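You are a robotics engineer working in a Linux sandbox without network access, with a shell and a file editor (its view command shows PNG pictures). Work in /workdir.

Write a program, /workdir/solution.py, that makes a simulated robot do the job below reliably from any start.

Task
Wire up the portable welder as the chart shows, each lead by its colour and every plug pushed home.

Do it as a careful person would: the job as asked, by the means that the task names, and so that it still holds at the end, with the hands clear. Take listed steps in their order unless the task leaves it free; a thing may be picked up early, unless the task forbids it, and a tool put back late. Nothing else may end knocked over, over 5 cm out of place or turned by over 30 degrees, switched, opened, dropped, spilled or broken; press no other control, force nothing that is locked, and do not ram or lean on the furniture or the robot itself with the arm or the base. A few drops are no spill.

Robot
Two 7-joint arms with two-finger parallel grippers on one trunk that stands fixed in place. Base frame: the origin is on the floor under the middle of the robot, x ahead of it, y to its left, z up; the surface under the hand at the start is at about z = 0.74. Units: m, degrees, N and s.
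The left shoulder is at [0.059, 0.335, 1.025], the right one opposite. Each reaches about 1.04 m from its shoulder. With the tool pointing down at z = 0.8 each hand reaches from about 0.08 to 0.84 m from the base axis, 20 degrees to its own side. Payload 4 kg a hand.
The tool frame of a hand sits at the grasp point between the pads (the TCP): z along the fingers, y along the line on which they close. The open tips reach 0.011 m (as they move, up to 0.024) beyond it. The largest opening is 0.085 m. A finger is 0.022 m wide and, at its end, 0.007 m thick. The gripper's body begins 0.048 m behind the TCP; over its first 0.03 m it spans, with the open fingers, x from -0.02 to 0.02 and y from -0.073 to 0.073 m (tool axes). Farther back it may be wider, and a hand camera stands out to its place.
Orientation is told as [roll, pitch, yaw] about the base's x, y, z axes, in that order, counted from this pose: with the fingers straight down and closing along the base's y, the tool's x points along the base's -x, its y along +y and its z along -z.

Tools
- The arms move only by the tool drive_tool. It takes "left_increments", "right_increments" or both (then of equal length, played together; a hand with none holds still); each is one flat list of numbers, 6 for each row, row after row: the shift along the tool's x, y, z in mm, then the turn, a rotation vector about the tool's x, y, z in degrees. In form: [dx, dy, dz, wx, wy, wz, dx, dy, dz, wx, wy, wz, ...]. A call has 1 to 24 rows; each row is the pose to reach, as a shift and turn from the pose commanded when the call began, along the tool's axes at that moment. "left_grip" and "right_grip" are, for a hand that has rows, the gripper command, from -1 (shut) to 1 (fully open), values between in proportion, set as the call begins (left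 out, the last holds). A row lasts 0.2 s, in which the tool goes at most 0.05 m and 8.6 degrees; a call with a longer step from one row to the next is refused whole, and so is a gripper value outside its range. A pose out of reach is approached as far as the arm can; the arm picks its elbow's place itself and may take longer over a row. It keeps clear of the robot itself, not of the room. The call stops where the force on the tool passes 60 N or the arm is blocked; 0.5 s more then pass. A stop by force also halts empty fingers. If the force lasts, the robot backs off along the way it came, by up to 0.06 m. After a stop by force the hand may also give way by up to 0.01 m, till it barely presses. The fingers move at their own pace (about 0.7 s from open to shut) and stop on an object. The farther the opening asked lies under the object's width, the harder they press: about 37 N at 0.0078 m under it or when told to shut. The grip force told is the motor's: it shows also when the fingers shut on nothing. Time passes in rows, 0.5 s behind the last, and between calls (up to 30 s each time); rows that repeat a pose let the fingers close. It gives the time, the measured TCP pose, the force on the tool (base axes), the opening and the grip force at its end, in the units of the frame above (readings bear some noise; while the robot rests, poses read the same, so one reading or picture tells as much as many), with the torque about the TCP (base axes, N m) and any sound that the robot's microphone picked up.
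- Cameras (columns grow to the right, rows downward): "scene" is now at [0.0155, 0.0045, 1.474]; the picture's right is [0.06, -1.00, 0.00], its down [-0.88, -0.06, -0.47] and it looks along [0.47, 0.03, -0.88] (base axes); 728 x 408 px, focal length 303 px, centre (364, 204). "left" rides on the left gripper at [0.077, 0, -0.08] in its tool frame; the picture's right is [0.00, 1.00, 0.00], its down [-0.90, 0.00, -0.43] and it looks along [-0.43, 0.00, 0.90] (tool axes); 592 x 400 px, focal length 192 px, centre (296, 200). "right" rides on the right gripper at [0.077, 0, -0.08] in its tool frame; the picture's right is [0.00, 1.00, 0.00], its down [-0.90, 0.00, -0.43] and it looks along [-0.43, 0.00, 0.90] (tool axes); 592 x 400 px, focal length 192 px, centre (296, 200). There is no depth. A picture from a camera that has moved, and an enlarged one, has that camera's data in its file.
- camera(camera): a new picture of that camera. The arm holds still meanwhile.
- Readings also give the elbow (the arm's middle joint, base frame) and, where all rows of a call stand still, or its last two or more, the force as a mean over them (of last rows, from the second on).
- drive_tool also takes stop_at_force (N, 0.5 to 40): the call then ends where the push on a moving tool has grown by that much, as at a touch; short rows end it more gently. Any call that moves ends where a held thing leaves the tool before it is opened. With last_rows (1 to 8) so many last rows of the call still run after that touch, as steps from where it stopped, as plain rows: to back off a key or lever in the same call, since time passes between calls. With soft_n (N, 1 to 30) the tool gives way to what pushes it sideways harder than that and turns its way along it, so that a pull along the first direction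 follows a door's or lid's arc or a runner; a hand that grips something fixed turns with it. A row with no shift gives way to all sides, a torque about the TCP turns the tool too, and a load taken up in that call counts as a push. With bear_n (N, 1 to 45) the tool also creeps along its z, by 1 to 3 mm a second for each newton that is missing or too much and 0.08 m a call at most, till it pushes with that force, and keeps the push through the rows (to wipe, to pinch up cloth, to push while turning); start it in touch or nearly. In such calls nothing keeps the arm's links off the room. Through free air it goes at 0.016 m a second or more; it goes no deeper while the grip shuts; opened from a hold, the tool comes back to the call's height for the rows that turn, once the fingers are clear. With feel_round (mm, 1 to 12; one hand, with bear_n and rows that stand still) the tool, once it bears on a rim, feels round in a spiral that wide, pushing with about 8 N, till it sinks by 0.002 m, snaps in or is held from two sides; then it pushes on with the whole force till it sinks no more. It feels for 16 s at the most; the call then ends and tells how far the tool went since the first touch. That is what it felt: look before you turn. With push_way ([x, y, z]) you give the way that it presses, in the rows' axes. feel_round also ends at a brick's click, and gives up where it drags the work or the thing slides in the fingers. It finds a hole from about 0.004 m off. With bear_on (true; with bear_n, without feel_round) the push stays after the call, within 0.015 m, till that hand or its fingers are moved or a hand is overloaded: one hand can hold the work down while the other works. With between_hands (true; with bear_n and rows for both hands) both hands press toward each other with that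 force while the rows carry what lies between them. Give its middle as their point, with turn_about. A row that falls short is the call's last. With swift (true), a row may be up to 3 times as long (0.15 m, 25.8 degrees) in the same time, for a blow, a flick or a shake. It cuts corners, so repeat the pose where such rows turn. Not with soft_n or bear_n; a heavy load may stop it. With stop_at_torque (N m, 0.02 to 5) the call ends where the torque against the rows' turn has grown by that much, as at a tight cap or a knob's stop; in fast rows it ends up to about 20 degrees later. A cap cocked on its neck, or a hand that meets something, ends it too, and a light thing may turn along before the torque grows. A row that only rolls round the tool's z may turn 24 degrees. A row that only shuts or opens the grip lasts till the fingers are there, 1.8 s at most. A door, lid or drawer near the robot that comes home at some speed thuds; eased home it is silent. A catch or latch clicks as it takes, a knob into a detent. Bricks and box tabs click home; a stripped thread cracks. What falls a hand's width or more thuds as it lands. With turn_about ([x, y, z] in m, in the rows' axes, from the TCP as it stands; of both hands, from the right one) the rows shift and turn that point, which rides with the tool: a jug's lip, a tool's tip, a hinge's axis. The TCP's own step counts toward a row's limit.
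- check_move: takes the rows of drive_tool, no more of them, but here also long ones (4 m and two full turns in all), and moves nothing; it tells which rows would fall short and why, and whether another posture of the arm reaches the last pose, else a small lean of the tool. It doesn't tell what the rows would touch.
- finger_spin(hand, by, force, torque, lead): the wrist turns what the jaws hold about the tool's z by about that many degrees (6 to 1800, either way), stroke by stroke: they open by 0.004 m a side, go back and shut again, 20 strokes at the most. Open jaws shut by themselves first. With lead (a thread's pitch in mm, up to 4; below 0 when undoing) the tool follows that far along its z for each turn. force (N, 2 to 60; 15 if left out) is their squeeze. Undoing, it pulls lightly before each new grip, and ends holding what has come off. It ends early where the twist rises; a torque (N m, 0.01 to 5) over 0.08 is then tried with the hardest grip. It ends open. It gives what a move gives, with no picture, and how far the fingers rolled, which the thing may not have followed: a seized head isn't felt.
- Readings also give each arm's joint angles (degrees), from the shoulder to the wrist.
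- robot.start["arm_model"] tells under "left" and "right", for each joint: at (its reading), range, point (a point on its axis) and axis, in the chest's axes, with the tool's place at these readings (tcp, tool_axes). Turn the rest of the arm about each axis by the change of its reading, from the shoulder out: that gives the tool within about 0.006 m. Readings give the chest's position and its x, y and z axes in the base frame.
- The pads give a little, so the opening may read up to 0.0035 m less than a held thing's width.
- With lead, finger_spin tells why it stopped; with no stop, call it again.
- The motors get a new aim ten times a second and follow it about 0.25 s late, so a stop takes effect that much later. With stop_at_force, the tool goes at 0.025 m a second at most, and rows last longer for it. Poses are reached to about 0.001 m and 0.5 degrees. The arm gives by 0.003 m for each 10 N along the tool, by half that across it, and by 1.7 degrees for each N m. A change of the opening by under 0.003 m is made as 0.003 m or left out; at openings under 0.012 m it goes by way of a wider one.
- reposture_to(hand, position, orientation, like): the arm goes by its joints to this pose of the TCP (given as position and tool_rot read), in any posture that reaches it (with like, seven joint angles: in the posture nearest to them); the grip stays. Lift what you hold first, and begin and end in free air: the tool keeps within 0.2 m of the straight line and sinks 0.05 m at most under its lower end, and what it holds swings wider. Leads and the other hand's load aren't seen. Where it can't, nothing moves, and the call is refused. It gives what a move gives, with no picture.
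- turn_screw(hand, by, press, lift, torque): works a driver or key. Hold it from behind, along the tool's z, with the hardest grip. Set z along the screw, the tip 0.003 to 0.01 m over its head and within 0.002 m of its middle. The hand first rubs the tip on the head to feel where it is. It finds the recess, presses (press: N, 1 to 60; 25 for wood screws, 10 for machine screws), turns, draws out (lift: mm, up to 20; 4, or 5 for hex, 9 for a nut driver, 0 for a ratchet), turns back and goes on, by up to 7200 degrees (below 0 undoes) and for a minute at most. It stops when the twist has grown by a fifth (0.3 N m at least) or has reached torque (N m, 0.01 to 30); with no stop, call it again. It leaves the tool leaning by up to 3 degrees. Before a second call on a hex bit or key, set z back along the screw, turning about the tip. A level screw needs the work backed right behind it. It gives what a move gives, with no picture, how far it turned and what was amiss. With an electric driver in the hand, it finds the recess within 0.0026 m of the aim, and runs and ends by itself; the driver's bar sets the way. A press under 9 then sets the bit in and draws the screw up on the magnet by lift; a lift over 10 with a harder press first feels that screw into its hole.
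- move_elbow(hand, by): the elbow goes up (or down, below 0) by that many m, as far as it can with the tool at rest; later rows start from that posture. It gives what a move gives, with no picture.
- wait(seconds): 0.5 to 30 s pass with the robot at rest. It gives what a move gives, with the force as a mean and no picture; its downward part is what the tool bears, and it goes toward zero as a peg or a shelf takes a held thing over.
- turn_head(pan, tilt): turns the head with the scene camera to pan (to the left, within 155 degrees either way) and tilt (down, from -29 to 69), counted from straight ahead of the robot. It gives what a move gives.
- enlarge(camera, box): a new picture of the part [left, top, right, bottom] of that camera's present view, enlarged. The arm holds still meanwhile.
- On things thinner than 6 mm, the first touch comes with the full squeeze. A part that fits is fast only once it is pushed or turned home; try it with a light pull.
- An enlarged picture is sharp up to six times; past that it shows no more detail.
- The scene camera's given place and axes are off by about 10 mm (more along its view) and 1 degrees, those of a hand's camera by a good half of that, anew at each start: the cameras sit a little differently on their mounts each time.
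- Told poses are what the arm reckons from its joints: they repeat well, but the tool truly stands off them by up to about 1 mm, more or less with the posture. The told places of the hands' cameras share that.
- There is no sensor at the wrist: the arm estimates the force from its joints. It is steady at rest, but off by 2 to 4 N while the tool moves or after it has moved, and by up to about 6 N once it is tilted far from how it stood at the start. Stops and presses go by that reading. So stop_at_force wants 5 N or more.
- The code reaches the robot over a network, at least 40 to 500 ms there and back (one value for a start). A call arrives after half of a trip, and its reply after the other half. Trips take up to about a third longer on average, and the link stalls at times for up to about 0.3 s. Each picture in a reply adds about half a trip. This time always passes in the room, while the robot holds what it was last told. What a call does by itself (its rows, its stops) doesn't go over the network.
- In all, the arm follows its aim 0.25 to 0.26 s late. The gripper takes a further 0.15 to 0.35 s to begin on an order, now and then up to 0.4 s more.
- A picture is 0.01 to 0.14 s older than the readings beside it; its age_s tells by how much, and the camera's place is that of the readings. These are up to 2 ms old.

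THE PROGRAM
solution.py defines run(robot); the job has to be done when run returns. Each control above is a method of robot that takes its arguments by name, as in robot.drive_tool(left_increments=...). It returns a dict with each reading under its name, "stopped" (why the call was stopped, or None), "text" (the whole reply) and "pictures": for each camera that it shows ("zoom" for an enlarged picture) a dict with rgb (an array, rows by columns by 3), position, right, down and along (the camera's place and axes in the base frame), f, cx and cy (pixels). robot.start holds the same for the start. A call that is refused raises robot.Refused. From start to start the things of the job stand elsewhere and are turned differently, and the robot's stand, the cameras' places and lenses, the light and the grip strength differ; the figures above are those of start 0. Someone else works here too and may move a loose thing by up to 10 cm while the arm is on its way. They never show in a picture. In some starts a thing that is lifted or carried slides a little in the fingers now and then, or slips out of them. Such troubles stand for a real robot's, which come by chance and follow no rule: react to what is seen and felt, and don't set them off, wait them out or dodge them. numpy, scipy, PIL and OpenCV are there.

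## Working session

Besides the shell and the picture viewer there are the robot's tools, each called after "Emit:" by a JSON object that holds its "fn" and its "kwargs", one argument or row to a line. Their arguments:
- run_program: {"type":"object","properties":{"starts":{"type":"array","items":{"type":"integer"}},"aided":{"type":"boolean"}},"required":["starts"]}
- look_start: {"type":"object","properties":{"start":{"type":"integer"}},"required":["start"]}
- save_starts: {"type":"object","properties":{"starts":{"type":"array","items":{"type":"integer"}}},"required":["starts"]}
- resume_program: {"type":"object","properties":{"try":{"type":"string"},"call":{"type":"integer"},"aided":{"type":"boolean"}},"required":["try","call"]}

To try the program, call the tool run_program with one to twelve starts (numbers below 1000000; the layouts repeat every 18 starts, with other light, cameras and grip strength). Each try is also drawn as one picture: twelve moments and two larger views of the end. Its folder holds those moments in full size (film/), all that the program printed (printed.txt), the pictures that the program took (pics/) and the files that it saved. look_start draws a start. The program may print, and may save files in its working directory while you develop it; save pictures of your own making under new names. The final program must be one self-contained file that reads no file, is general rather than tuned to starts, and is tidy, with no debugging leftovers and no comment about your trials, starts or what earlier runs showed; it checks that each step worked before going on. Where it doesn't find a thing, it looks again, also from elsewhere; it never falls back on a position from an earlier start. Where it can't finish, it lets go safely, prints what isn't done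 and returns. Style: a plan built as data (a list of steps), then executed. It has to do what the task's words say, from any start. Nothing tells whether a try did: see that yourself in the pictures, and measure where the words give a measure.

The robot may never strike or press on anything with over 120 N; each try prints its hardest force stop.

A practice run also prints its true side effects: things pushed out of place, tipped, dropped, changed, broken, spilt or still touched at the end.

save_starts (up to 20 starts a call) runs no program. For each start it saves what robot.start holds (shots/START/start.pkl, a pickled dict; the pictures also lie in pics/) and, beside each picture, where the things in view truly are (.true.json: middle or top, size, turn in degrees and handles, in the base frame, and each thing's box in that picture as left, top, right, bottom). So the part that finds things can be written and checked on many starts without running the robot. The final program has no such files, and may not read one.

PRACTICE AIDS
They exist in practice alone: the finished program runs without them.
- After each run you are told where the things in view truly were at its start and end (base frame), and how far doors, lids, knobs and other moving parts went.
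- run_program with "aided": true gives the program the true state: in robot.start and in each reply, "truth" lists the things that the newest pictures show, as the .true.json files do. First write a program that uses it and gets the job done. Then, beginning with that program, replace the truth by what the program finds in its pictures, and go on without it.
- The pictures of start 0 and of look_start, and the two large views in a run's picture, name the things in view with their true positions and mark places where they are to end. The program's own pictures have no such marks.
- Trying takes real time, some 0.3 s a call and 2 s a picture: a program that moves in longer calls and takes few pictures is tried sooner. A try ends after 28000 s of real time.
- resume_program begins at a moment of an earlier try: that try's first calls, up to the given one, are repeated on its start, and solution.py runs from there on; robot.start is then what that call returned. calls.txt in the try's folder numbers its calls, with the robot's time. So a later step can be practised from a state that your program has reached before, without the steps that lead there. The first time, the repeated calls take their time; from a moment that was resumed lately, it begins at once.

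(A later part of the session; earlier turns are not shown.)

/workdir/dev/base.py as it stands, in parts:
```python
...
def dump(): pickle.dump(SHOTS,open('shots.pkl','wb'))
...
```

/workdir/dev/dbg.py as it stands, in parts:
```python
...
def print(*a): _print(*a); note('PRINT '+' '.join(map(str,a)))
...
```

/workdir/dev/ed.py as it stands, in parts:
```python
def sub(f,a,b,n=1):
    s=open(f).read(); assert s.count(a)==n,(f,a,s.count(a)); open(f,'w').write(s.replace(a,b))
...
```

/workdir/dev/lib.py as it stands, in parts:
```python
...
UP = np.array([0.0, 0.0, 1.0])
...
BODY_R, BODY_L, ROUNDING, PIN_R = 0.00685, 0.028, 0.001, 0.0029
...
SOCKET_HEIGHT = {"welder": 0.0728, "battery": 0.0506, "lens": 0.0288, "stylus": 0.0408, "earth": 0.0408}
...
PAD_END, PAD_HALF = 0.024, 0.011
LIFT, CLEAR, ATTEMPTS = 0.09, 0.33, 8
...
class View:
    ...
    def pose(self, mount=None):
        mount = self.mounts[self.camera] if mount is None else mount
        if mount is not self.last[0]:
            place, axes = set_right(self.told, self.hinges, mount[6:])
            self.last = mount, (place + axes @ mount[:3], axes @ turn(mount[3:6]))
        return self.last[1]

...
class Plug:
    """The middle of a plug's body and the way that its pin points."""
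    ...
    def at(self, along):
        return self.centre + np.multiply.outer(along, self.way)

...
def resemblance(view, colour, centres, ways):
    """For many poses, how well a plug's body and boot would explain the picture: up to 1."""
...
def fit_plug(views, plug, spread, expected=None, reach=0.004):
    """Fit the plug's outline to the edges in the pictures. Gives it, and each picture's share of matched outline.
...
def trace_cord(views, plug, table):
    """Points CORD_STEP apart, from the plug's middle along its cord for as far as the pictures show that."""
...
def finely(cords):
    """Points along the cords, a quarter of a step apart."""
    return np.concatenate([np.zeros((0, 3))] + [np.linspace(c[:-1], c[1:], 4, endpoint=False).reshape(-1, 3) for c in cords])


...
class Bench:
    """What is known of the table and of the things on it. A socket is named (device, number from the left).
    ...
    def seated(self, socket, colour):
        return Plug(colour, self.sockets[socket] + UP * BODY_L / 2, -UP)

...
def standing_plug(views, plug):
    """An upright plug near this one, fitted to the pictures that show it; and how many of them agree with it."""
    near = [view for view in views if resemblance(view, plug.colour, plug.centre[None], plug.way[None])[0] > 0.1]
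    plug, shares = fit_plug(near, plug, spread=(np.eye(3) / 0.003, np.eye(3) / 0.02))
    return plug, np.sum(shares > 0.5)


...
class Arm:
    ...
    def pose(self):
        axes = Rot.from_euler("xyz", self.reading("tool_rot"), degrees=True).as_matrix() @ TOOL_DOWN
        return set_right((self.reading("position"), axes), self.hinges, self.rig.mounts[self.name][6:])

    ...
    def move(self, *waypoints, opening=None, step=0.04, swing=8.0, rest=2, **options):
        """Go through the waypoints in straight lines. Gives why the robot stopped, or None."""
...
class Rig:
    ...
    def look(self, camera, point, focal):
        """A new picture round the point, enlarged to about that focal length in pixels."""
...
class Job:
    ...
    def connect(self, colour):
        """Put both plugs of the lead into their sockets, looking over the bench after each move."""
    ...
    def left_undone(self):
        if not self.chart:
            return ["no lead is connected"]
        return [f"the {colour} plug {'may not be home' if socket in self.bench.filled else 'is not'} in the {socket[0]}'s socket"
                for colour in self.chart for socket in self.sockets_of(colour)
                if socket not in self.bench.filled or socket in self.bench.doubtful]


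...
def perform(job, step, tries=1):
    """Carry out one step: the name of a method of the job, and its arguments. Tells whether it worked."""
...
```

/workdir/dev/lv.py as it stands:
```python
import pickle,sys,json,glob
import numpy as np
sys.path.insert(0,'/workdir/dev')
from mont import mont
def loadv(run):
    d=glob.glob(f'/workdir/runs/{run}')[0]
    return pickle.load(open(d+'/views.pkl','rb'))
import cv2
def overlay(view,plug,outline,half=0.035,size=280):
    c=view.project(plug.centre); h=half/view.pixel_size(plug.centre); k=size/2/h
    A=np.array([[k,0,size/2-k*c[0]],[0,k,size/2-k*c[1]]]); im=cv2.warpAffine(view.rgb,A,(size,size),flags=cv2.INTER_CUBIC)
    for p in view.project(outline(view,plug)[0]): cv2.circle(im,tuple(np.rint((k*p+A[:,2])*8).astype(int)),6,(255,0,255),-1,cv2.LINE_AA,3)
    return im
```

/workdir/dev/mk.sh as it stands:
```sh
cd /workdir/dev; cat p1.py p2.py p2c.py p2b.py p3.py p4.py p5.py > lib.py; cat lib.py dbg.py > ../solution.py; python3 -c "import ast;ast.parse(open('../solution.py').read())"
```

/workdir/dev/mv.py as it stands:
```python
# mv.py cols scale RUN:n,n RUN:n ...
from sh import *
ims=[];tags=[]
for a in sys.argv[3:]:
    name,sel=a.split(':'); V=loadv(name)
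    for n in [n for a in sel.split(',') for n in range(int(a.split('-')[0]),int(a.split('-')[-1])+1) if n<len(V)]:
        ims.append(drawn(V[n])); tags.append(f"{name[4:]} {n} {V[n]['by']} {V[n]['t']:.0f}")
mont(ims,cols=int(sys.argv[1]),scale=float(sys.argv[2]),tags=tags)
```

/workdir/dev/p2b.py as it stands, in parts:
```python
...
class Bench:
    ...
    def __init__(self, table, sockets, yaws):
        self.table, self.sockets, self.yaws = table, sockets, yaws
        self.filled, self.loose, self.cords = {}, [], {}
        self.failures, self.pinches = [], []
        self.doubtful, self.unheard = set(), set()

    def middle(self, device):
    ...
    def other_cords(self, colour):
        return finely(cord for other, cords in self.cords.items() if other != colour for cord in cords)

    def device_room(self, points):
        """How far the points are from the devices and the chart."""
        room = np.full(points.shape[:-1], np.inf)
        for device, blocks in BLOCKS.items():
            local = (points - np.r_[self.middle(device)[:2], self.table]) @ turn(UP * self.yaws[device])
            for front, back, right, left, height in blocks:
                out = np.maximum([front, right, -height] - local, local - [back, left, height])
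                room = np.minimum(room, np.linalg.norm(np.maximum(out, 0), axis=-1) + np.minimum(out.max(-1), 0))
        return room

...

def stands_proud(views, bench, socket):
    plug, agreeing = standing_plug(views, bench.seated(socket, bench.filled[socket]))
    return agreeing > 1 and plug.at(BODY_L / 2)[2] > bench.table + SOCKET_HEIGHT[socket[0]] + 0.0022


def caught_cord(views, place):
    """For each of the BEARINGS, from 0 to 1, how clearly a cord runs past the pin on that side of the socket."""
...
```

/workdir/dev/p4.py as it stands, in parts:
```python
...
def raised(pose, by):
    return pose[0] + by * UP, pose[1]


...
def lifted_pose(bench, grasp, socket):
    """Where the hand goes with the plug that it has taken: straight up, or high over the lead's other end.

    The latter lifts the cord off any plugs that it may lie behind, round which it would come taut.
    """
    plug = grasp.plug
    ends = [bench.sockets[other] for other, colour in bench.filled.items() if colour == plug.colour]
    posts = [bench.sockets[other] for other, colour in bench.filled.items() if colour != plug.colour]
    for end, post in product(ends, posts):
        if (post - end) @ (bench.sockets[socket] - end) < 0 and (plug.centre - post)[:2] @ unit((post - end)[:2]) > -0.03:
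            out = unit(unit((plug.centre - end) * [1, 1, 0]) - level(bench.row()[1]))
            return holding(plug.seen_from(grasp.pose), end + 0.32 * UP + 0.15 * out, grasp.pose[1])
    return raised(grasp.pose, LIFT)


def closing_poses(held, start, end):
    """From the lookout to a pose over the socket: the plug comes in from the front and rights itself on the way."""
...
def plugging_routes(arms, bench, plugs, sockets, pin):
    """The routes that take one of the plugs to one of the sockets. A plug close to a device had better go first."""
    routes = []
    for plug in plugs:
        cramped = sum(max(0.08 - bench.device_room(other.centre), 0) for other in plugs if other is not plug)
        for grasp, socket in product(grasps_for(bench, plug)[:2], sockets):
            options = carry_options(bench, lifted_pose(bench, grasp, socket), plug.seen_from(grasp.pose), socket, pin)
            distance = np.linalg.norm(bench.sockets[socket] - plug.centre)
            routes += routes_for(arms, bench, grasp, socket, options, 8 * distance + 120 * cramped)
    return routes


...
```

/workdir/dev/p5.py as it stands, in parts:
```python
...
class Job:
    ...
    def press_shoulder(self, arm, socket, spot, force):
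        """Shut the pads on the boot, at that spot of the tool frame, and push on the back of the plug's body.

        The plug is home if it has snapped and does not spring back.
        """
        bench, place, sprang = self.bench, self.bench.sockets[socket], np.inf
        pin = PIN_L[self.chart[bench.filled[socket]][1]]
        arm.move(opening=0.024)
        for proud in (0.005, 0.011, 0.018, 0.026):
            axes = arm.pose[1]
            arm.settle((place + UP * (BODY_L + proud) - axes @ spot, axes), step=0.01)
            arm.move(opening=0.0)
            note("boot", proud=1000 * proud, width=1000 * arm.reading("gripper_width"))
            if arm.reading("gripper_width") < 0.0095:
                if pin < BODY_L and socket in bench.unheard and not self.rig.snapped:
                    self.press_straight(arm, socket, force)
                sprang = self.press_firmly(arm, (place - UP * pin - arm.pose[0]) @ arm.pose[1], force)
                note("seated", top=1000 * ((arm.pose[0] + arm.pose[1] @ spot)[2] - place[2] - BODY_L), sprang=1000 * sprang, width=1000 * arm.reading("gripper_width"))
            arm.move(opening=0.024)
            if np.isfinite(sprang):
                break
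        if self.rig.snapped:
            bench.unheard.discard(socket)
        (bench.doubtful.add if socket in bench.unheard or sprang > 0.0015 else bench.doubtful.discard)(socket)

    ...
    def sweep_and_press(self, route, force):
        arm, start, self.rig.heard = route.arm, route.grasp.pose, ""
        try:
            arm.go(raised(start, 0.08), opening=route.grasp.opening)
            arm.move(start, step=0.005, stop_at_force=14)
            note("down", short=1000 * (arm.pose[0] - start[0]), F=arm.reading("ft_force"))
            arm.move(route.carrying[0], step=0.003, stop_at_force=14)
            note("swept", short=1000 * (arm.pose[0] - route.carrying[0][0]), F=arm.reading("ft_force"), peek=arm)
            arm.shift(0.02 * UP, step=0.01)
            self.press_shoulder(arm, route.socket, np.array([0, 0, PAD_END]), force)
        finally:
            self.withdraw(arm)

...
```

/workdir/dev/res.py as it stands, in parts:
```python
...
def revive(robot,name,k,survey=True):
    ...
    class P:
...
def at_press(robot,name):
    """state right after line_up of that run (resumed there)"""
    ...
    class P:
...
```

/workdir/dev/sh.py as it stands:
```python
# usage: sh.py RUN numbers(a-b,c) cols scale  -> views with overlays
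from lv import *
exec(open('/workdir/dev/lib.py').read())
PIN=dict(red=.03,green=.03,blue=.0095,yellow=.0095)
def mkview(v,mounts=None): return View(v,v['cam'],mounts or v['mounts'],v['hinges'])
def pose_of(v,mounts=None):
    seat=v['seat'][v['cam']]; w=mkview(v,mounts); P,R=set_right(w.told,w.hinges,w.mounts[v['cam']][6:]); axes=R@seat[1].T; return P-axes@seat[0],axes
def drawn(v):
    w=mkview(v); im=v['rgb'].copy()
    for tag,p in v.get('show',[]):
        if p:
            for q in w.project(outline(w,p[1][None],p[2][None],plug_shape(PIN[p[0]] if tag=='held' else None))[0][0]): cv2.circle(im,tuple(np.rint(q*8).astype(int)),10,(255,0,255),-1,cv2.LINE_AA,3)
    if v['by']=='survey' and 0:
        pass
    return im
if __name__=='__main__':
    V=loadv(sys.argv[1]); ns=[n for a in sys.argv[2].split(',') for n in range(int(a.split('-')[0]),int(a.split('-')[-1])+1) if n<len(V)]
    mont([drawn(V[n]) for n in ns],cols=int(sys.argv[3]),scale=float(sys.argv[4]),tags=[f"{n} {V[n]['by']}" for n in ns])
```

```bash
cd /workdir/runs; cat $(ls -d 06*_start208 | tail -1)/calls.log | sed 's/ q=\[[^]]*\]//; s/ T=\[[^]]*\]//; s/drive r//' | paste - - | cut -c1-200
```

```text
224.2 run  n5 cmd=[3.4 -1.9 -24.9] got=[3.8 -2.6 -23.8] F=[-3.0, -1.6, 2.9] w=23.9 p=[0.469 0.040 0.836]  	    TRUE yellow plug [0.48, 0.036, 0.826] tilt=2
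225.9 run  n2 cmd=[0.0 0.0 0.0] got=[0.5 0.8 0.3] F=[-1.7, 0.5, 4.3] w=13.7 p=[0.470 0.040 0.836]  	    TRUE yellow plug [0.48, 0.035, 0.826] tilt=1
227.2 run  n3 cmd=[-0.0 0.0 1.0] got=[-0.0 -0.0 -0.0] F=[-0.7, 0.2, 3.6] w=13.7 p=[0.470 0.040 0.836]  	    TRUE yellow plug [0.48, 0.035, 0.826] tilt=1
228.5 run  n3 cmd=[-0.0 -0.0 1.0] got=[0.1 0.0 0.0] F=[-2.6, -0.5, 0.0] w=13.7 p=[0.470 0.040 0.836]  	    TRUE yellow plug [0.48, 0.035, 0.826] tilt=1
229.8 run  n3 cmd=[-0.0 0.0 1.0] got=[-0.0 -0.0 -0.0] F=[-0.4, -0.2, -2.8] w=13.7 p=[0.470 0.040 0.836]  	    TRUE yellow plug [0.48, 0.035, 0.826] tilt=1
231.1 run  n3 cmd=[-0.0 -0.0 1.0] got=[-0.0 0.0 0.0] F=[0.1, 0.0, -4.7] w=13.7 p=[0.470 0.040 0.836]  	    TRUE yellow plug [0.48, 0.035, 0.826] tilt=1
232.3 run  n3 cmd=[-0.0 0.0 1.0] got=[-0.0 0.0 0.4] F=[0.1, 0.3, -5.7] w=13.7 p=[0.470 0.040 0.837]  	    TRUE yellow plug [0.48, 0.035, 0.827] tilt=1
233.6 run  n3 cmd=[-0.0 -0.0 -1.5] got=[0.0 -0.0 -0.0] F=[0.0, 0.2, -4.7] w=13.7 p=[0.470 0.040 0.837]  	    TRUE yellow plug [0.48, 0.035, 0.827] tilt=1
234.9 run  n3 cmd=[0.0 -0.0 -1.5] got=[-0.1 -0.0 -0.0] F=[-0.9, -0.4, -1.2] w=13.7 p=[0.470 0.040 0.837]  	    TRUE yellow plug [0.48, 0.035, 0.827] tilt=1
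236.2 run  n3 cmd=[0.0 0.0 -1.5] got=[0.0 0.1 -0.0] F=[-0.8, -0.6, 3.4] w=13.7 p=[0.470 0.041 0.837]  	    TRUE yellow plug [0.48, 0.035, 0.827] tilt=1
237.5 run  n3 cmd=[0.0 -0.0 -1.5] got=[-0.1 -0.0 -0.1] F=[-1.5, -1.1, 6.2] w=13.7 p=[0.469 0.041 0.837]  	    TRUE yellow plug [0.48, 0.035, 0.827] tilt=1
238.8 run  n3 cmd=[0.0 -0.0 -1.5] got=[0.0 0.1 0.0] F=[-3.6, -1.9, 8.4] w=13.7 p=[0.469 0.041 0.837]  	    TRUE yellow plug [0.48, 0.035, 0.827] tilt=1
240.1 run  n3 cmd=[0.0 0.0 -1.5] got=[0.0 -0.0 -0.1] F=[-4.4, -2.4, 11.8] w=13.7 p=[0.469 0.041 0.837]  	    TRUE yellow plug [0.48, 0.035, 0.827] tilt=1
241.4 run  n3 cmd=[0.0 -0.0 -1.5] got=[0.0 0.1 -0.4] F=[-4.9, -2.6, 13.0] w=13.7 p=[0.469 0.041 0.836]  	    TRUE yellow plug [0.48, 0.035, 0.826] tilt=1
242.7 run  n3 cmd=[0.0 0.0 -1.5] got=[-0.1 0.1 0.0] F=[-5.7, -3.0, 16.9] w=13.7 p=[0.469 0.041 0.836]  	    TRUE yellow plug [0.48, 0.035, 0.826] tilt=1
244.0 run  n3 cmd=[-0.0 0.0 -1.5] got=[-0.0 0.0 -0.1] F=[-5.9, -3.2, 18.6] w=13.7 p=[0.469 0.041 0.836]  	    TRUE yellow plug [0.48, 0.035, 0.826] tilt=1
245.3 run  n3 cmd=[-0.0 0.0 -1.5] got=[0.0 0.1 -0.0] F=[-6.7, -3.9, 22.0] w=13.7 p=[0.469 0.041 0.836]  	    TRUE yellow plug [0.48, 0.035, 0.826] tilt=1
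246.6 run  n3 cmd=[-0.0 0.0 5.0] got=[0.2 -0.1 0.0] F=[-4.5, -2.5, 13.6] w=13.7 p=[0.470 0.041 0.836]  	    TRUE yellow plug [0.48, 0.035, 0.826] tilt=1
248.5 run  n2 cmd=[0.0 0.0 0.0] got=[0.0 -0.0 0.0] F=[-3.0, -1.6, 3.4] w=24.5 p=[0.470 0.041 0.836]  	    TRUE yellow plug [0.48, 0.035, 0.826] tilt=1
250.2 run  n5 cmd=[-34 19.4 8.2] got=[-35 18.8 2.8] F=[-3.3, -1.3, 3.1] w=24.5 p=[0.435 0.060 0.839]  	    TRUE yellow plug [0.48, 0.035, 0.826] tilt=1
```

```bash
cd /workdir/dev; cat > proud.py <<'E'
from sh import *
import glob,os,collections
from multiprocessing import Pool
def one(name):
    V=loadv(name); S=[i for i,v in enumerate(V) if v['by']=='survey' and v['cam']=='scene']; out=collections.defaultdict(list)
    for i in S:
        views=[mkview(v) for v in V[i:i+3]]; b0=V[i]['bench']; b=Bench(b0['table'],dict(b0['sockets']),dict(b0['yaws'])); b.filled=dict(b0['filled'])
        for s,c in b.filled.items():
            if c not in('yellow','blue'): continue
            p0=b.seated(s,c); near=[v for v in views if resemblance(v,c,p0.centre[None],p0.way[None])[0]>0.1]
            p,sh=fit_plug(near,p0,spread=(np.eye(3)/0.003,np.eye(3)/0.06))
            out[s].append((1000*(p.at(BODY_L/2)[2]-b.sockets[s][2]),1000*(p.at(BODY_L/2)[2]-b.table-SOCKET_HEIGHT[s[0]]),np.degrees(np.arccos(-p.way[2])),np.sum(sh>0.5)))
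    return name,out
names=sorted(os.path.basename(p) for p in glob.glob('../runs/060_*'))
with Pool(2) as P:
    for name,out in P.map(one,names):
        for s,r in out.items():
            r=np.array(r); print(name[9:],f'{s[0]:8}{s[1]}',' '.join(f'{a:4.1f}/{t:.0f}{"" if n>1 else "?"}' for a,b,t,n in r), '| abs %.1f'%np.median(r[:,1]))
E
python3 proud.py
```

```text
200 welder  1 -0.9/2 -0.8/1 -0.5/1 -0.8/2 -0.9/2 -0.5/1 -0.7/1 -0.1/1  0.2/0 -0.1/0  0.4/0 | abs -1.4
200 battery 0 -0.3/1 -0.5/1 -0.3/1 -0.4/1 -0.5/0 -0.5/0 -0.6/0 -0.6/1 -0.6/1 -0.5/1 | abs 0.5
200 welder  0 -1.6/1 -1.9/1 -1.5/1 -1.1/0 | abs -0.6
200 lens    0 -1.6/1 -1.6/1 -1.4/1 | abs 0.1
201 battery 0  0.6/0  0.6/0  0.9/1?  0.8/1?  0.8/1?  0.8/1? | abs 1.2
201 welder  1 -2.8/1 -1.8/3 -0.6/2 -2.2/2 -2.5/2 | abs -1.4
201 welder  0 -1.9/2 -1.9/1 -1.8/2 -2.0/2 | abs -1.2
201 lens    0 -1.2/1 -1.1/1 -1.1/1 | abs -0.1
202 welder  1 -2.3/1 -2.5/1 -2.2/2 -1.9/0 | abs -2.1
202 battery 0  1.0/0  0.8/1  0.8/1 | abs 0.6
202 welder  0 -1.1/2 -0.9/2 | abs -1.0
202 lens    0 -1.5/1 | abs -0.7
203 welder  1 -1.2/2 -1.2/2 -1.2/3 -0.7/2 -1.0/3 -0.8/2 -0.7/1  0.2/1 | abs -1.5
203 battery 0  0.7/1  0.7/0  0.9/1  0.8/0  0.8/1  0.6/0  0.7/0 | abs 0.9
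203 welder  0 -1.3/1 -1.0/1 | abs -1.2
203 lens    0 -0.2/1 | abs 0.0
204 welder  1 -0.7/1 -0.6/1 -0.3/1 -0.4/1 -0.7/1 -0.2/1 -0.0/1 -0.2/0  0.1/1 | abs -1.0
204 battery 0 -0.1/1 -0.3/1 -0.2/1 -0.5/1 -0.4/1 -0.5/0 -0.4/1 -0.8/1 | abs 0.5
204 welder  0 -0.7/1 -0.6/1 -0.8/1 -0.7/1 | abs 0.1
204 lens    0 -0.7/1 -0.6/0 -0.6/0 | abs 0.1
205 welder  0 -2.3/2 -2.0/2 -2.2/2 -2.2/2 -2.1/2 -1.9/2 | abs -1.1
205 lens    0 -0.4/0 -0.1/0 -1.0/1 -0.3/1 -0.8/1 | abs -0.8
205 welder  1 -2.2/3 -2.6/3 | abs -0.9
205 battery 0 -0.3/1 | abs 0.0
206 welder  1 -1.0/2 -0.2/2 -0.8/1 -0.4/2 -0.3/2 -0.6/2 | abs -1.9
206 battery 0  1.2/1  1.1/1  1.0/1  1.0/0  1.0/0 | abs 0.1
206 welder  0  0.3/1  0.0/1  0.1/1 -0.1/2 | abs -1.3
206 lens    0  0.2/2  0.6/1  0.9/3 | abs -0.9
207 welder  1 -0.8/0 -0.8/1 -0.9/2 -1.0/1 -0.8/2 -0.5/2 -0.5/0 -0.0/1  0.1/0 | abs -2.1
207 battery 0 -0.0/1  0.1/1 -0.2/1  0.1/1  0.1/1  0.2/1  0.3/1  0.2/1 | abs -0.1
207 welder  0  0.9/1  1.2/0  1.0/1  0.8/1  1.3/1 | abs -0.5
207 lens    0  1.2/1  1.3/1  1.1/2  1.6/1 | abs -0.3
208 battery 0 -0.6/1 -0.5/1 -0.4/1 -0.3/1 -0.4/1 -0.3/1 -1.7/1 -0.5/1 | abs 0.2
208 welder  1  0.2/3  1.1/2  1.0/2  1.1/2  1.0/2  1.1/3  1.4/3 | abs 1.3
208 welder  0 -2.0/1 -1.8/1 | abs -1.2
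208 lens    0 -0.1/0 | abs 0.1
209 welder  1 -1.9/3 -1.8/3 -1.8/3 -1.6/3 -1.0/2 -0.7/1 -0.5/1 -0.4/1? -0.9/1? -0.7/2 | abs -0.9
209 battery 0 -0.7/1 -0.6/1 -0.4/1 -0.8/1 -0.3/1 -0.1/0 -0.4/1 -0.3/0 -0.3/0 | abs 0.4
209 welder  0 -0.7/1 -0.8/1  1.1/2  0.6/3  1.0/3  0.7/3 | abs 1.2
209 lens    0 -0.4/1  0.2/1  0.0/0?  0.3/4  0.4/3 | abs 0.8
210 welder  1 -1.2/1 -1.1/1 -0.8/2 -0.7/2 -0.9/2  0.1/1 -0.5/2  0.6/0 -0.2/1 | abs -1.7
210 battery 0 -0.0/0 -0.1/1 -0.1/0 -0.1/0 -0.2/0 -0.2/0 -0.0/0 -0.1/0 | abs 0.3
210 welder  0 -0.8/0 -0.9/0 -1.0/1 -1.1/1 -1.0/1 | abs -0.3
210 lens    0 -0.8/1 -1.0/1 -0.6/1 -0.6/2 | abs 0.1
211 welder  1 -1.9/0 -1.8/0 -2.0/1 -1.8/1 -1.7/1 -1.9/0 | abs -2.1
211 battery 0  0.8/1  0.8/1  0.8/1  0.9/1  0.9/1 | abs -0.0
211 welder  0 -0.8/2 -0.5/1 | abs -1.6
211 lens    0 -0.6/3 | abs -0.6
```

```bash
cd /workdir/dev; cat > x12.py <<'E'
def run(robot):
    job,arm,held,socket,pin=at_press(robot,'060_start208')
    place=job.bench.sockets[socket]; axes=arm.pose[1]
    def pics():
        job.rig.look('right',place+0.035*UP,600); job.rig.look('left',place+0.035*UP,1150)
    pics()
    arm.move(opening=0.013); pics()
    arm.move(opening=0.018); pics()
    arm.move(opening=0.024); pics()
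    _pk.dump(_V,open('views.pkl','wb'))
E
cat lib.py dbg.py res.py x12.py > ../solution.py
```

```text
(no output)
```

Emit:
{"fn": "resume_program", "kwargs": {
  "try": "060_start208",
  "call": 118,
  "aided": true
}}

```text
start 208: the program ran to its end; ended at 228 s after 11 calls; force stops 0; side effects: pw yellow lead is still touched; picture: runs/067_start208/film.png
truly, at the start (base frame, m): yellow lead middle [0.229, 0.288, 0.744]; yellow plug middle [0.237, 0.168, 0.748], turned 158.0 degrees; yellow plug middle [0.276, 0.177, 0.747], turned -155.0 degrees; blue lead middle [0.381, -0.14, 0.743]; blue plug middle [0.34, -0.023, 0.747], turned -164.0 degrees; blue plug middle [0.38, -0.016, 0.747], turned -126.0 degrees; red lead middle [0.345, 0.258, 0.743]; red plug middle [0.349, 0.125, 0.747], turned -166.0 degrees; red plug middle [0.388, 0.128, 0.747], turned 5.0 degrees; green lead middle [0.296, -0.069, 0.743]; green plug middle [0.259, 0.06, 0.747], turned -6.0 degrees; green plug middle [0.298, 0.066, 0.747], turned -2.0 degrees; battery pack middle [0.478, 0.274, 0.765], turned -87.0 degrees; lens stand middle [0.477, 0.169, 0.795], turned -90.0 degrees; stylus stand middle [0.479, -0.144, 0.797], turned -98.0 degrees; earth block middle [0.51, -0.246, 0.76], turned -97.0 degrees
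truly, at the end (base frame, m): yellow lead middle [0.456, 0.18, 0.823]; yellow plug middle [0.481, 0.036, 0.826], turned -73.0 degrees; yellow plug middle [0.448, 0.273, 0.804], turned -173.0 degrees; blue lead middle [0.381, -0.14, 0.743]; blue plug middle [0.34, -0.023, 0.747], turned -164.0 degrees; blue plug middle [0.38, -0.016, 0.747], turned -126.0 degrees; red lead middle [0.351, 0.259, 0.743]; red plug middle [0.349, 0.125, 0.747], turned -45.0 degrees; red plug middle [0.388, 0.128, 0.747], turned -19.0 degrees; green lead middle [0.296, -0.069, 0.743]; green plug middle [0.259, 0.06, 0.747], turned -6.0 degrees; green plug middle [0.298, 0.066, 0.747], turned -2.0 degrees; portable welder middle [0.505, 0.018, 0.776], turned -81.0 degrees; lens stand middle [0.477, 0.169, 0.795], turned -90.0 degrees; stylus stand middle [0.479, -0.144, 0.797], turned -98.0 degrees; battery pack middle [0.478, 0.274, 0.765], turned -87.0 degrees
```

```bash
cd /workdir/runs; R=$(ls -d 06*_start208 | tail -1); cat $R/calls.log | sed 's/ q=\[[^]]*\]//; s/ T=\[[^]]*\]//; s/drive r//' | paste - - | cut -c1-200; cd ../dev; python3 mv.py 4 0.62 $R:0,2,4,6,1,3,5,7
```

```text
222.9 run  n2 cmd=[0.0 0.0 0.0] got=[-0.6 0.1 -0.8] F=[-1.9, -1.8, 1.6] w=12.8 p=[0.466 0.043 0.860]  	    TRUE yellow plug [0.48, 0.035, 0.826] tilt=0
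224.9 run  n2 cmd=[0.0 0.0 0.0] got=[0.0 -0.1 0.1] F=[-2.2, -2.3, 1.4] w=17.6 p=[0.466 0.043 0.860]  	    TRUE yellow plug [0.48, 0.036, 0.826] tilt=1
227.0 run  n2 cmd=[0.0 0.0 0.0] got=[-0.1 -0.2 -0.3] F=[-2.5, -2.4, 1.0] w=23.6 p=[0.465 0.043 0.860]  	    TRUE yellow plug [0.481, 0.036, 0.826] tilt=3
```

View /workdir/v/a.png

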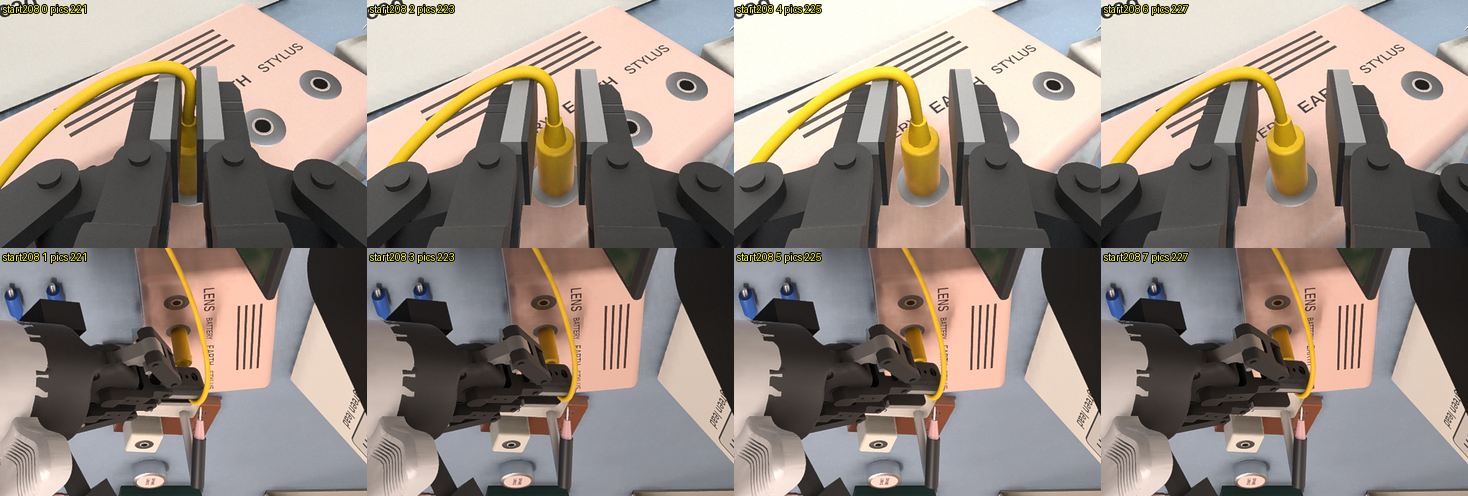

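```bash
cd /workdir/dev; cat > proud.py <<'E'
from sh import *
import glob,os,collections
from multiprocessing import Pool
KEYS=[('welder',0),('welder',1),('welder',2),('welder',3),('battery',0),('lens',0),('stylus',0),('earth',0)]
def one(name):
    V=loadv(name); S=[i for i,v in enumerate(V) if v['by']=='survey' and v['cam']=='scene']; out={}
    for i in S[-1:]:
        views=[mkview(v) for v in V[i:i+3]]; b0=V[i]['bench']; b=Bench(b0['table'],dict(b0['sockets']),dict(b0['yaws'])); b.filled=dict(b0['filled'])
        for s,c in b.filled.items():
            p,n=standing_plug(views,b.seated(s,c))
            out[s]=(1000*(p.at(BODY_L/2)[2]-b.table-SOCKET_HEIGHT[s[0]]),n)
    return name,out
names=sorted(os.path.basename(p) for a in sys.argv[1:] for p in glob.glob(f'../runs/{a}_*'))
with Pool(2) as P:
    for name,out in P.map(one,names):
        print(f'{name:14}',' '.join(f'{out[s][0]:5.1f}{" " if out[s][1]>1 else "?"}' if s in out else '   -  ' for s in KEYS))
E
python3 proud.py 058 060; sed -n 159,186p ../runs/060_start209/log.txt | grep -E "route|PRINT" | cut -c1-100; grep -E "^6(6[0-9]|7[0-9]|8[0-4])\." ../runs/060_start209/calls.log | sed 's/ q=\[[^]]*\]//; s/ T=\[[^]]*\]//' | cut -c1-170; python3 mv.py 3 0.8 060_start209:76,80,81,84,85,90
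```

```text
058_start105    -0.3   -1.4   -0.7   -1.6    0.4   -0.5   -0.1   -0.3 
058_start107    -0.3   -1.2   -0.5   -0.4    0.6   -0.3   -0.3   -1.0 
058_start115    -0.5   -0.3   -0.3   -0.7    0.4    0.2   -0.5   -1.0 
058_start122    -0.3   -0.3   -0.4   -0.2    0.6   -0.1   -0.1    0.3 
058_start127    -1.0   -1.4   -0.7   -0.1    0.3   -1.9?   0.3   -0.1 
058_start132    -1.1   -0.7   -1.1   -0.9   -0.2   -0.4   -0.3   -0.3 
058_start135    -0.6   -0.8    0.0   -0.0    0.8    0.6   -0.5    0.0 
058_start140      -      -      -      -      -      -      -      -  
058_start149    -0.3   -1.6   -0.4   -0.2    0.1   -0.1   -0.5   -0.6 
058_start38     -1.8   -0.4   -0.2?  -1.2    0.7    0.1   -0.8   -0.5 
060_start200    -0.3   -0.4   -0.3   -1.2    0.5    0.3   -0.9   -0.6 
060_start201    -1.2   -1.9    0.6?  -1.6    1.2?  -0.1   -0.5   -0.9 
060_start202    -0.8   -1.7   -1.0   -1.1    0.6   -0.5   -0.8   -0.6 
060_start203    -0.9   -0.5    0.2   -1.5    0.9    0.1   -1.2   -0.7 
060_start204    -0.1   -0.6   -0.5   -1.0    0.2    0.1   -0.5   -0.6 
060_start205    -0.7   -0.9   -0.3   -0.3   -0.1   -1.3   -0.0    0.0 
060_start206    -1.2   -2.2   -0.5?  -0.4?   0.1   -0.6   -0.7   -0.5 
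060_start207     0.0   -1.3   -0.3   -0.3   -0.0    0.1   -0.7   -0.6 
060_start208    -1.1    2.1   -1.2   -0.8    0.2   -0.2   -0.7   -0.6 
060_start209     1.3   -0.1?   0.3?   0.2    0.5    0.8   -0.5   -0.1 
060_start210    -0.3   -0.9   -0.6    0.1    0.3    0.2   -0.3   -0.6 
060_start211    -1.4   -2.2   -1.6   -1.2    0.0    0.1   -0.2   -0.4 
647 route arm=left socket=('welder', 3) style=[78 0.000 0.022 0.000] s=0.000 at=[0.379 0.106 0.748] 
684 PRINT red lead: the left hand did not get where it was sent: stopped in row 16 (left hand): the 
703 route arm=left socket=('welder', 3) style=[78 0.000 0.030 0.000] s=0.000 at=[0.375 0.099 0.747] 
661.7 plug_in drive l n8 cmd=[0.0 0.4 90] got=[-0.1 1.1 90] F=[-1.4, 1.1, -0.4] w=14.0 p=[0.376 0.115 0.857]  
669.9 carry drive l n16 cmd=[9.2 -149 41] got=[12.5 -145 40] F=[0.9, 3.9, -0.2] w=14.0 p=[0.388 -0.029 0.897]  stopped in row 16 (left hand): the force on the tool change
671.2 put_back drive l n3 cmd=[-0.0 0.0 3.8] got=[0.3 -0.4 3.4] F=[0.6, 5.4, 0.8] w=14.0 p=[0.389 -0.030 0.9]  
674.9 put_back drive l n15 cmd=[-12.7 144 -43] got=[-13.8 143 -43] F=[0.7, -0.9, 1.6] w=14.0 p=[0.375 0.113 0.857]  
676.4 put_back drive l n4 cmd=[1.1 1.6 -60] got=[0.9 2.0 -60] F=[0.5, 1.9, 0.7] w=14.0 p=[0.376 0.115 0.797]  
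679.1 put_back drive l n10 cmd=[0.3 -0.3 -28.8] got=[0.9 -0.5 -28.3] F=[-0.1, 1.1, 3.4] w=14.0 p=[0.377 0.114 0.768]  
680.6 put_back drive l n2 cmd=[0.0 0.0 0.0] got=[-0.4 -0.1 -0.2] F=[0.6, 0.6, 3.0] w=29.6 p=[0.376 0.114 0.768]  
684.5 withdraw drive l n15 cmd=[-1.5 4.0 302] got=[-1.6 4.4 302] F=[0.7, 1.7, -1.2] w=29.6 p=[0.375 0.119 1.1]  
```

View /workdir/v/a.png

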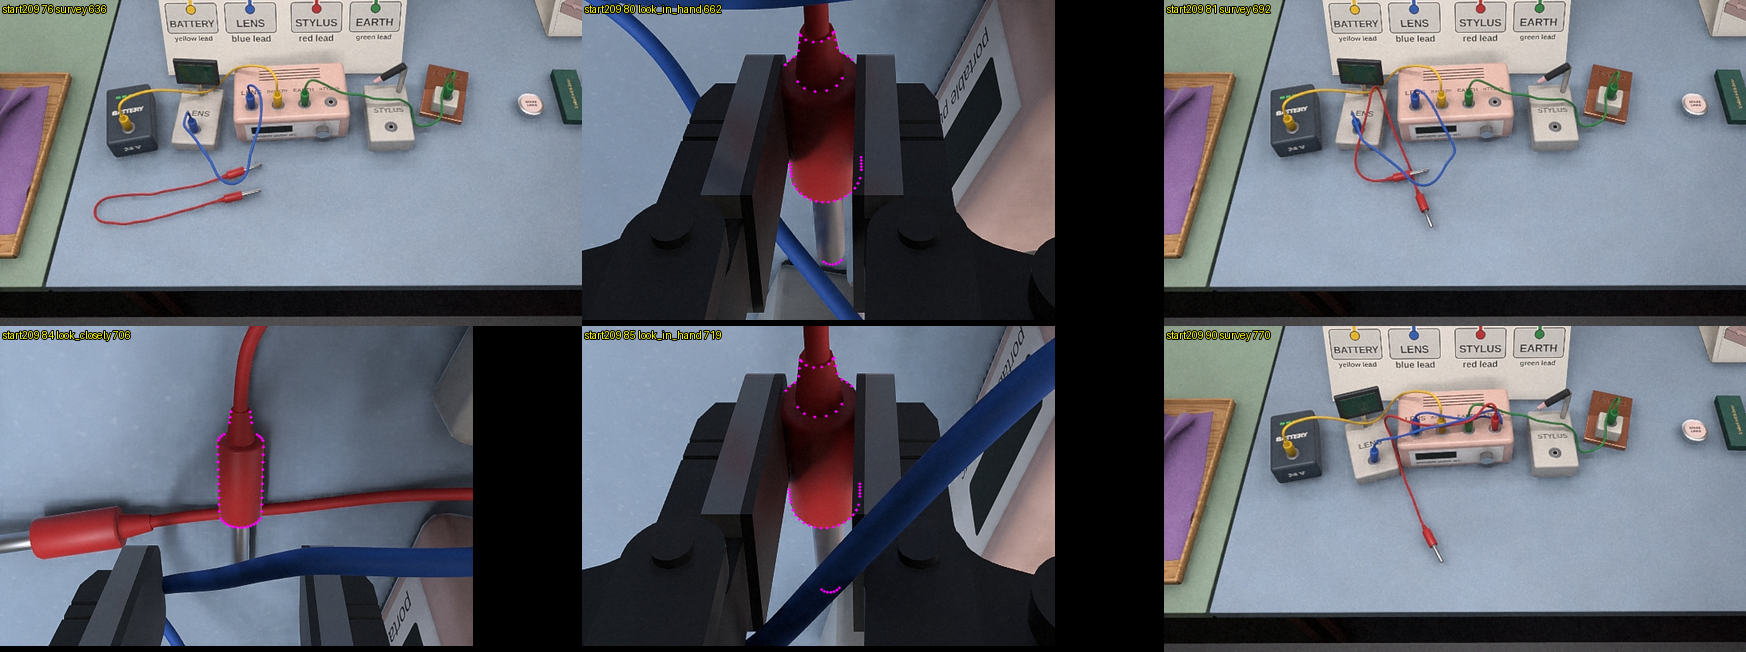

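```bash
cd /workdir/dev; cat > hook.py <<'E'
from sh import *
import glob,os,re
from multiprocessing import Pool
def one(name):
    V=loadv(name); out=[]
    S=[i for i,v in enumerate(V) if v['by']=='survey' and v['cam']=='scene']
    for j,v in enumerate(V):
        if v['by']!='look_closely' or not v.get('show'): continue
        i=max(s for s in S if s<j); views=[mkview(u) for u in V[i:i+3]]; b0=v['bench']; b=Bench(b0['table'],dict(b0['sockets']),dict(b0['yaws'])); b.filled=dict(b0['filled'])
        plug=Plug(*v['show'][0][1])
        cords=[trace_cord(views,b.seated(s,c),b.table) for s,c in b.filled.items() if c!=plug.colour]
        if not cords: continue
        pts=finely(cords); seg=plug.at(np.arange(-0.03,0.046,0.005))
        d=cdist(pts[:,:2],seg[:,:2]).min(1); k=d.argmin()
        out.append((name,j,int(v['t']),plug.colour,d[k],pts[k,2]-b.table,i,cords))
    return out
names=sorted(os.path.basename(p) for a in sys.argv[1:] for p in glob.glob(f'../runs/{a}_*'))
with Pool(2) as P: R=sum(P.map(one,names),[])
pickle.dump(R,open('hook.pkl','wb'))
print(len(R))
for r in sorted(R,key=lambda r:r[4]):
    if r[4]<0.03: print(r[0],r[1],r[2],r[3],'d=%.0f h=%.0f'%(1000*r[4],1000*r[5]),r[6])
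E
time python3 hook.py 058 060
```

```text
127
060_start208 74 556 blue d=0 h=149 71
060_start209 84 705 red d=1 h=105 81
060_start206 62 442 blue d=3 h=237 59
060_start209 79 649 red d=6 h=139 76
060_start202 80 675 blue d=11 h=175 77
058_start135 75 646 green d=13 h=160 72
058_start135 84 715 green d=14 h=160 81
058_start132 70 638 blue d=14 h=184 67
060_start211 71 582 blue d=17 h=96 68
058_start127 69 480 blue d=19 h=194 66
058_start105 84 723 red d=20 h=208 81
real	0m39.681s
user	1m12.672s
sys	0m1.592s
```

```bash
cd /workdir/dev; mkdir -p old10; cp p*.py old10/; cat ed.py; python3 - <<'E'
from ed import *
sub('p2b.py','''    def device_room(self, points):''','''    def overhang(self, plug):
        """How high over the table the other leads' cords pass above the plug and the fingers round it."""
        cords = self.other_cords(plug.colour)
        above = cdist(cords[:, :2], plug.at(np.arange(-0.03, 0.046, 0.005))[:, :2]).min(1) < 0.03
        return (cords[above, 2] - self.table).max(initial=0)

    def device_room(self, points):''')
sub('p2b.py','''        self.doubtful, self.unheard = set(), set()
''','''        self.doubtful, self.unheard, self.pressed_again = set(), set(), set()
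''')
sub('p2b.py','''def stands_proud(views, bench, socket):
    plug, agreeing = standing_plug(views, bench.seated(socket, bench.filled[socket]))
    return agreeing > 1 and plug.at(BODY_L / 2)[2] > bench.table + SOCKET_HEIGHT[socket[0]] + 0.0022
''','''def stands_proud(views, bench, socket):
    """Whether there is a gap under the plug. Once all plugs are in, even a slight one is worth another push."""
    plug, agreeing = standing_plug(views, bench.seated(socket, bench.filled[socket]))
    strict = len(bench.filled) == len(bench.sockets) and socket not in bench.pressed_again
    return agreeing > 1 and plug.at(BODY_L / 2)[2] > bench.table + SOCKET_HEIGHT[socket[0]] + (0.0012 if strict else 0.0022)
''')
sub('p4.py','''    """Where the hand goes with the plug that it has taken: straight up, or high over the lead's other end.

    The latter lifts the cord off any plugs that it may lie behind, round which it would come taut.
    """''','''    """Where the hand goes with the plug that it has taken: straight up, out of any loop, or high over the lead's other end.

    The latter lifts the cord off any plugs that it may lie behind, round which it would come taut.
    """''')
sub('p4.py','''    return raised(grasp.pose, LIFT)


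def closing''','''    return raised(grasp.pose, np.clip(bench.overhang(plug) + 0.07, LIFT, 0.23))


def closing''')
sub('p4.py','''socket, options, 8 * distance + 120 * cramped)''','''socket, options, 8 * distance + 120 * cramped + 10 * bench.overhang(plug))''')
sub('p5.py','''        The plug is home if it has snapped and does not spring back.
''','''        The plug is home if it has snapped and does not spring back. The fingers then open just a little,
        as they might drag the cord that arches over them.
''')
sub('p5.py','''        arm.move(opening=0.024)
        for proud in (0.005, 0.011, 0.018, 0.026):
            axes = arm.pose[1]
''','''        for proud in (0.005, 0.011, 0.018, 0.026):
            arm.move(opening=0.022)
            axes = arm.pose[1]
''')
sub('p5.py','''            arm.move(opening=0.024)
            if np.isfinite(sprang):
                break
''','''                break
        arm.move(opening=0.0135 if np.isfinite(sprang) else 0.022)
''')
sub('p5.py','''            self.press_shoulder(arm, route.socket, np.array([0, 0, PAD_END]), force)
''','''            self.press_shoulder(arm, route.socket, np.array([0, 0, PAD_END]), force)
            self.bench.pressed_again.add(route.socket)
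''')
E
sh mk.sh; sed -n '/def press_shoulder/,/making sure/p' p5.py; awk '$2>630 && $2<650' ../runs/060_start209/calls.txt; python3 - <<'E'
from sh import *
V=loadv('060_start209'); print([(k,i,int(V[i]['t'])) for k,i in enumerate([i for i,v in enumerate(V) if v['by']=='survey' and v['cam']=='scene'])])
E
```

```text
def sub(f,a,b,n=1):
    s=open(f).read(); assert s.count(a)==n,(f,a,s.count(a)); open(f,'w').write(s.replace(a,b))
def between_marks(f,a,b,new):
    s=open(f).read(); i=s.index(a); j=s.index(b,i); open(f,'w').write(s[:i]+new+s[j:])
    def press_shoulder(self, arm, socket, spot, force):
        """Shut the pads on the boot, at that spot of the tool frame, and push on the back of the plug's body.

        The plug is home if it has snapped and does not spring back. The fingers then open just a little,
        as they might drag the cord that arches over them.
        """
        bench, place, sprang = self.bench, self.bench.sockets[socket], np.inf
        pin = PIN_L[self.chart[bench.filled[socket]][1]]
        for proud in (0.005, 0.011, 0.018, 0.026):
            arm.move(opening=0.022)
            axes = arm.pose[1]
            arm.settle((place + UP * (BODY_L + proud) - axes @ spot, axes), step=0.01)
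            arm.move(opening=0.0)
            note("boot", proud=1000 * proud, width=1000 * arm.reading("gripper_width"))
            if arm.reading("gripper_width") < 0.0095:
                if pin < BODY_L and socket in bench.unheard and not self.rig.snapped:
                    self.press_straight(arm, socket, force)
                sprang = self.press_firmly(arm, (place - UP * pin - arm.pose[0]) @ arm.pose[1], force)
                note("seated", top=1000 * ((arm.pose[0] + arm.pose[1] @ spot)[2] - place[2] - BODY_L), sprang=1000 * sprang, width=1000 * arm.reading("gripper_width"))
                break
        arm.move(opening=0.0135 if np.isfinite(sprang) else 0.022)
        if self.rig.snapped:
            bench.unheard.discard(socket)
        (bench.doubtful.add if socket in bench.unheard or sprang > 0.0015 else bench.doubtful.discard)(socket)

    # -- making sure
314 634.2 s reposture_to
315 636.1 s drive_tool
316 636.3 s enlarge
317 636.6 s enlarge
318 636.9 s enlarge
319 647.2 s reposture_to
320 647.4 s check_move
321 649.6 s drive_tool
322 649.8 s enlarge
[(0, 14, 77), (1, 23, 157), (2, 32, 223), (3, 41, 300), (4, 50, 376), (5, 54, 426), (6, 58, 471), (7, 67, 545), (8, 76, 636), (9, 81, 691), (10, 90, 770), (11, 99, 856), (12, 109, 907)]
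```

```bash
cd /workdir/dev; python3 - <<'E'
from ed import *
sub('p5.py','''            arm.move(opening=0.022)
            axes''','''            arm.move(opening=0.024)
            axes''')
sub('p5.py','arm.move(opening=0.0135 if np.isfinite(sprang) else 0.022)','arm.move(opening=0.016 if np.isfinite(sprang) else 0.024)')
E
sh mk.sh; cat > x13.py <<'E'
def run(robot):
    try:
        job=revive(robot,'060_start209',8)
        job.connect('red')
        for s in list(job.bench.filled): perform(job,('make_fast',s))
        print(job.left_undone())
    finally: _pk.dump(_V,open('views.pkl','wb'))
E
cat lib.py dbg.py res.py x13.py > ../solution.py
```

```text
(no output)
```

Emit:
{"fn": "resume_program", "kwargs": {
  "try": "060_start209",
  "call": 315,
  "aided": true
}}

```text
start 209: the program ran to its end; ended at 794 s after 69 calls; force stops 0; side effects: none; picture: runs/068_start209/film.png
truly, at the start (base frame, m): yellow lead middle [0.249, 0.169, 0.743]; yellow plug middle [0.243, 0.045, 0.747], turned -164.0 degrees; yellow plug middle [0.281, 0.049, 0.747], turned -60.0 degrees; blue lead middle [0.407, -0.223, 0.743]; blue plug middle [0.344, -0.116, 0.747], turned -107.0 degrees; blue plug middle [0.381, -0.102, 0.747], turned -142.0 degrees; red lead middle [0.33, 0.225, 0.743]; red plug middle [0.341, 0.096, 0.747], turned -148.0 degrees; red plug middle [0.383, 0.096, 0.747], turned -41.0 degrees; green lead middle [0.309, -0.135, 0.743]; green plug middle [0.348, -0.022, 0.747], turned -13.0 degrees; green plug middle [0.388, -0.026, 0.747], turned -101.0 degrees; lens stand middle [0.478, 0.173, 0.795], turned -93.0 degrees; battery pack middle [0.468, 0.281, 0.765], turned -78.0 degrees; wiring chart middle [0.675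, 0.031, 0.873], turned -89.0 degrees; portable welder middle [0.49, 0.017, 0.776], turned -86.0 degrees
truly, at the end (base frame, m): yellow lead middle [0.497, 0.151, 0.826]; yellow plug middle [0.438, 0.275, 0.804], turned -21.0 degrees; yellow plug middle [0.467, 0.037, 0.826], turned -32.0 degrees; blue lead middle [0.396, 0.097, 0.828]; blue plug middle [0.447, 0.174, 0.782], turned 5.0 degrees; blue plug middle [0.465, 0.079, 0.826], turned -16.0 degrees; red lead middle [0.452, -0.027, 0.86]; red plug middle [0.445, -0.144, 0.784], turned -36.0 degrees; red plug middle [0.472, -0.047, 0.816], turned 26.0 degrees; green lead middle [0.481, -0.152, 0.813]; green plug middle [0.505, -0.244, 0.784], turned -153.0 degrees; green plug middle [0.47, -0.005, 0.816], turned -156.0 degrees; purple cloth middle [0.409, 0.519, 0.753], its own corners [[0.283, 0.609, 0.746], [0.282, 0.423, 0.748], [0.553, 0.45, 0.746], [0.546, 0.606, 0.746]], 64% lying open; pink mailer left inner wall middle [0.36, -0.498, 0.741], turned to 0.0 degrees (shut 90.0, open 0.0); pink mailer left wall top middle [0.36, -0.53, 0.741], turned to 0.0 degrees (shut 90.0, open 0.0); wooden tray middle [0.41, 0.515, 0.749], turned -90.0 degrees
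truly, parts that move: pink mailer left inner wall turns from 90 (shut) to 0 (open) degrees: 0 at the start, 0 to 0 on the way, 0 at the end; pink mailer left wall top turns from 90 (shut) to 0 (open) degrees: 0 at the start, 0 to 0 on the way, 0 at the end; pink mailer left outer wall turns from 90 (shut) to 0 (open) degrees: -0 at the start, -0 to -0 on the way, -0 at the end; pink mailer left front ear turns from 90 (shut) to 0 (open) degrees: -0 at the start, -0 to -0 on the way, -0 at the end
[]
```

```bash
cd /workdir/runs; R=$(ls -d 06*_start209 | tail -1); grep -E "route|lifted|carried|moved [a-z]|PRINT|proud s|seated" $R/log.txt | cut -c1-170; cd ../dev; python3 mv.py 4 0.62 $R:0-15
```

```text
637 moved earth by=[1.8 -7.3 0.000] yaw=3.0
649 route arm=left socket=('welder', 3) style=[78 0.000 0.022 0.000] s=0.000 at=[0.379 0.106 0.748] gcost=0.571 cost=4.1 tried=1
667 lifted z=0.981 F=[0.400 -0.200 0.700]
676 carried q=[64 43 -17.5 97 60 75 -141] F=[-0.700 1.8 1.9]
698 seated top=0.009 sprang=0.607 width=7.2
711 moved lens by=[-0.614 6.6 0.000] yaw=-1.000
720 route arm=left socket=('stylus', 0) style=[78 0.000 0.030 0.000] s=0.000 at=[0.308 -0.013 0.750] gcost=0.000 cost=2.4 tried=1
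745 lifted z=1.2 F=[-1.0 1.7 -1.0]
759 carried q=[48 54 -49 105 90 84 -144] F=[-1.7 0.400 0.700]
780 seated top=0.897 sprang=1.0 width=7.5
793 moved lens by=[1.0 -6.4 0.000] yaw=1.000
793 PRINT [] 
```

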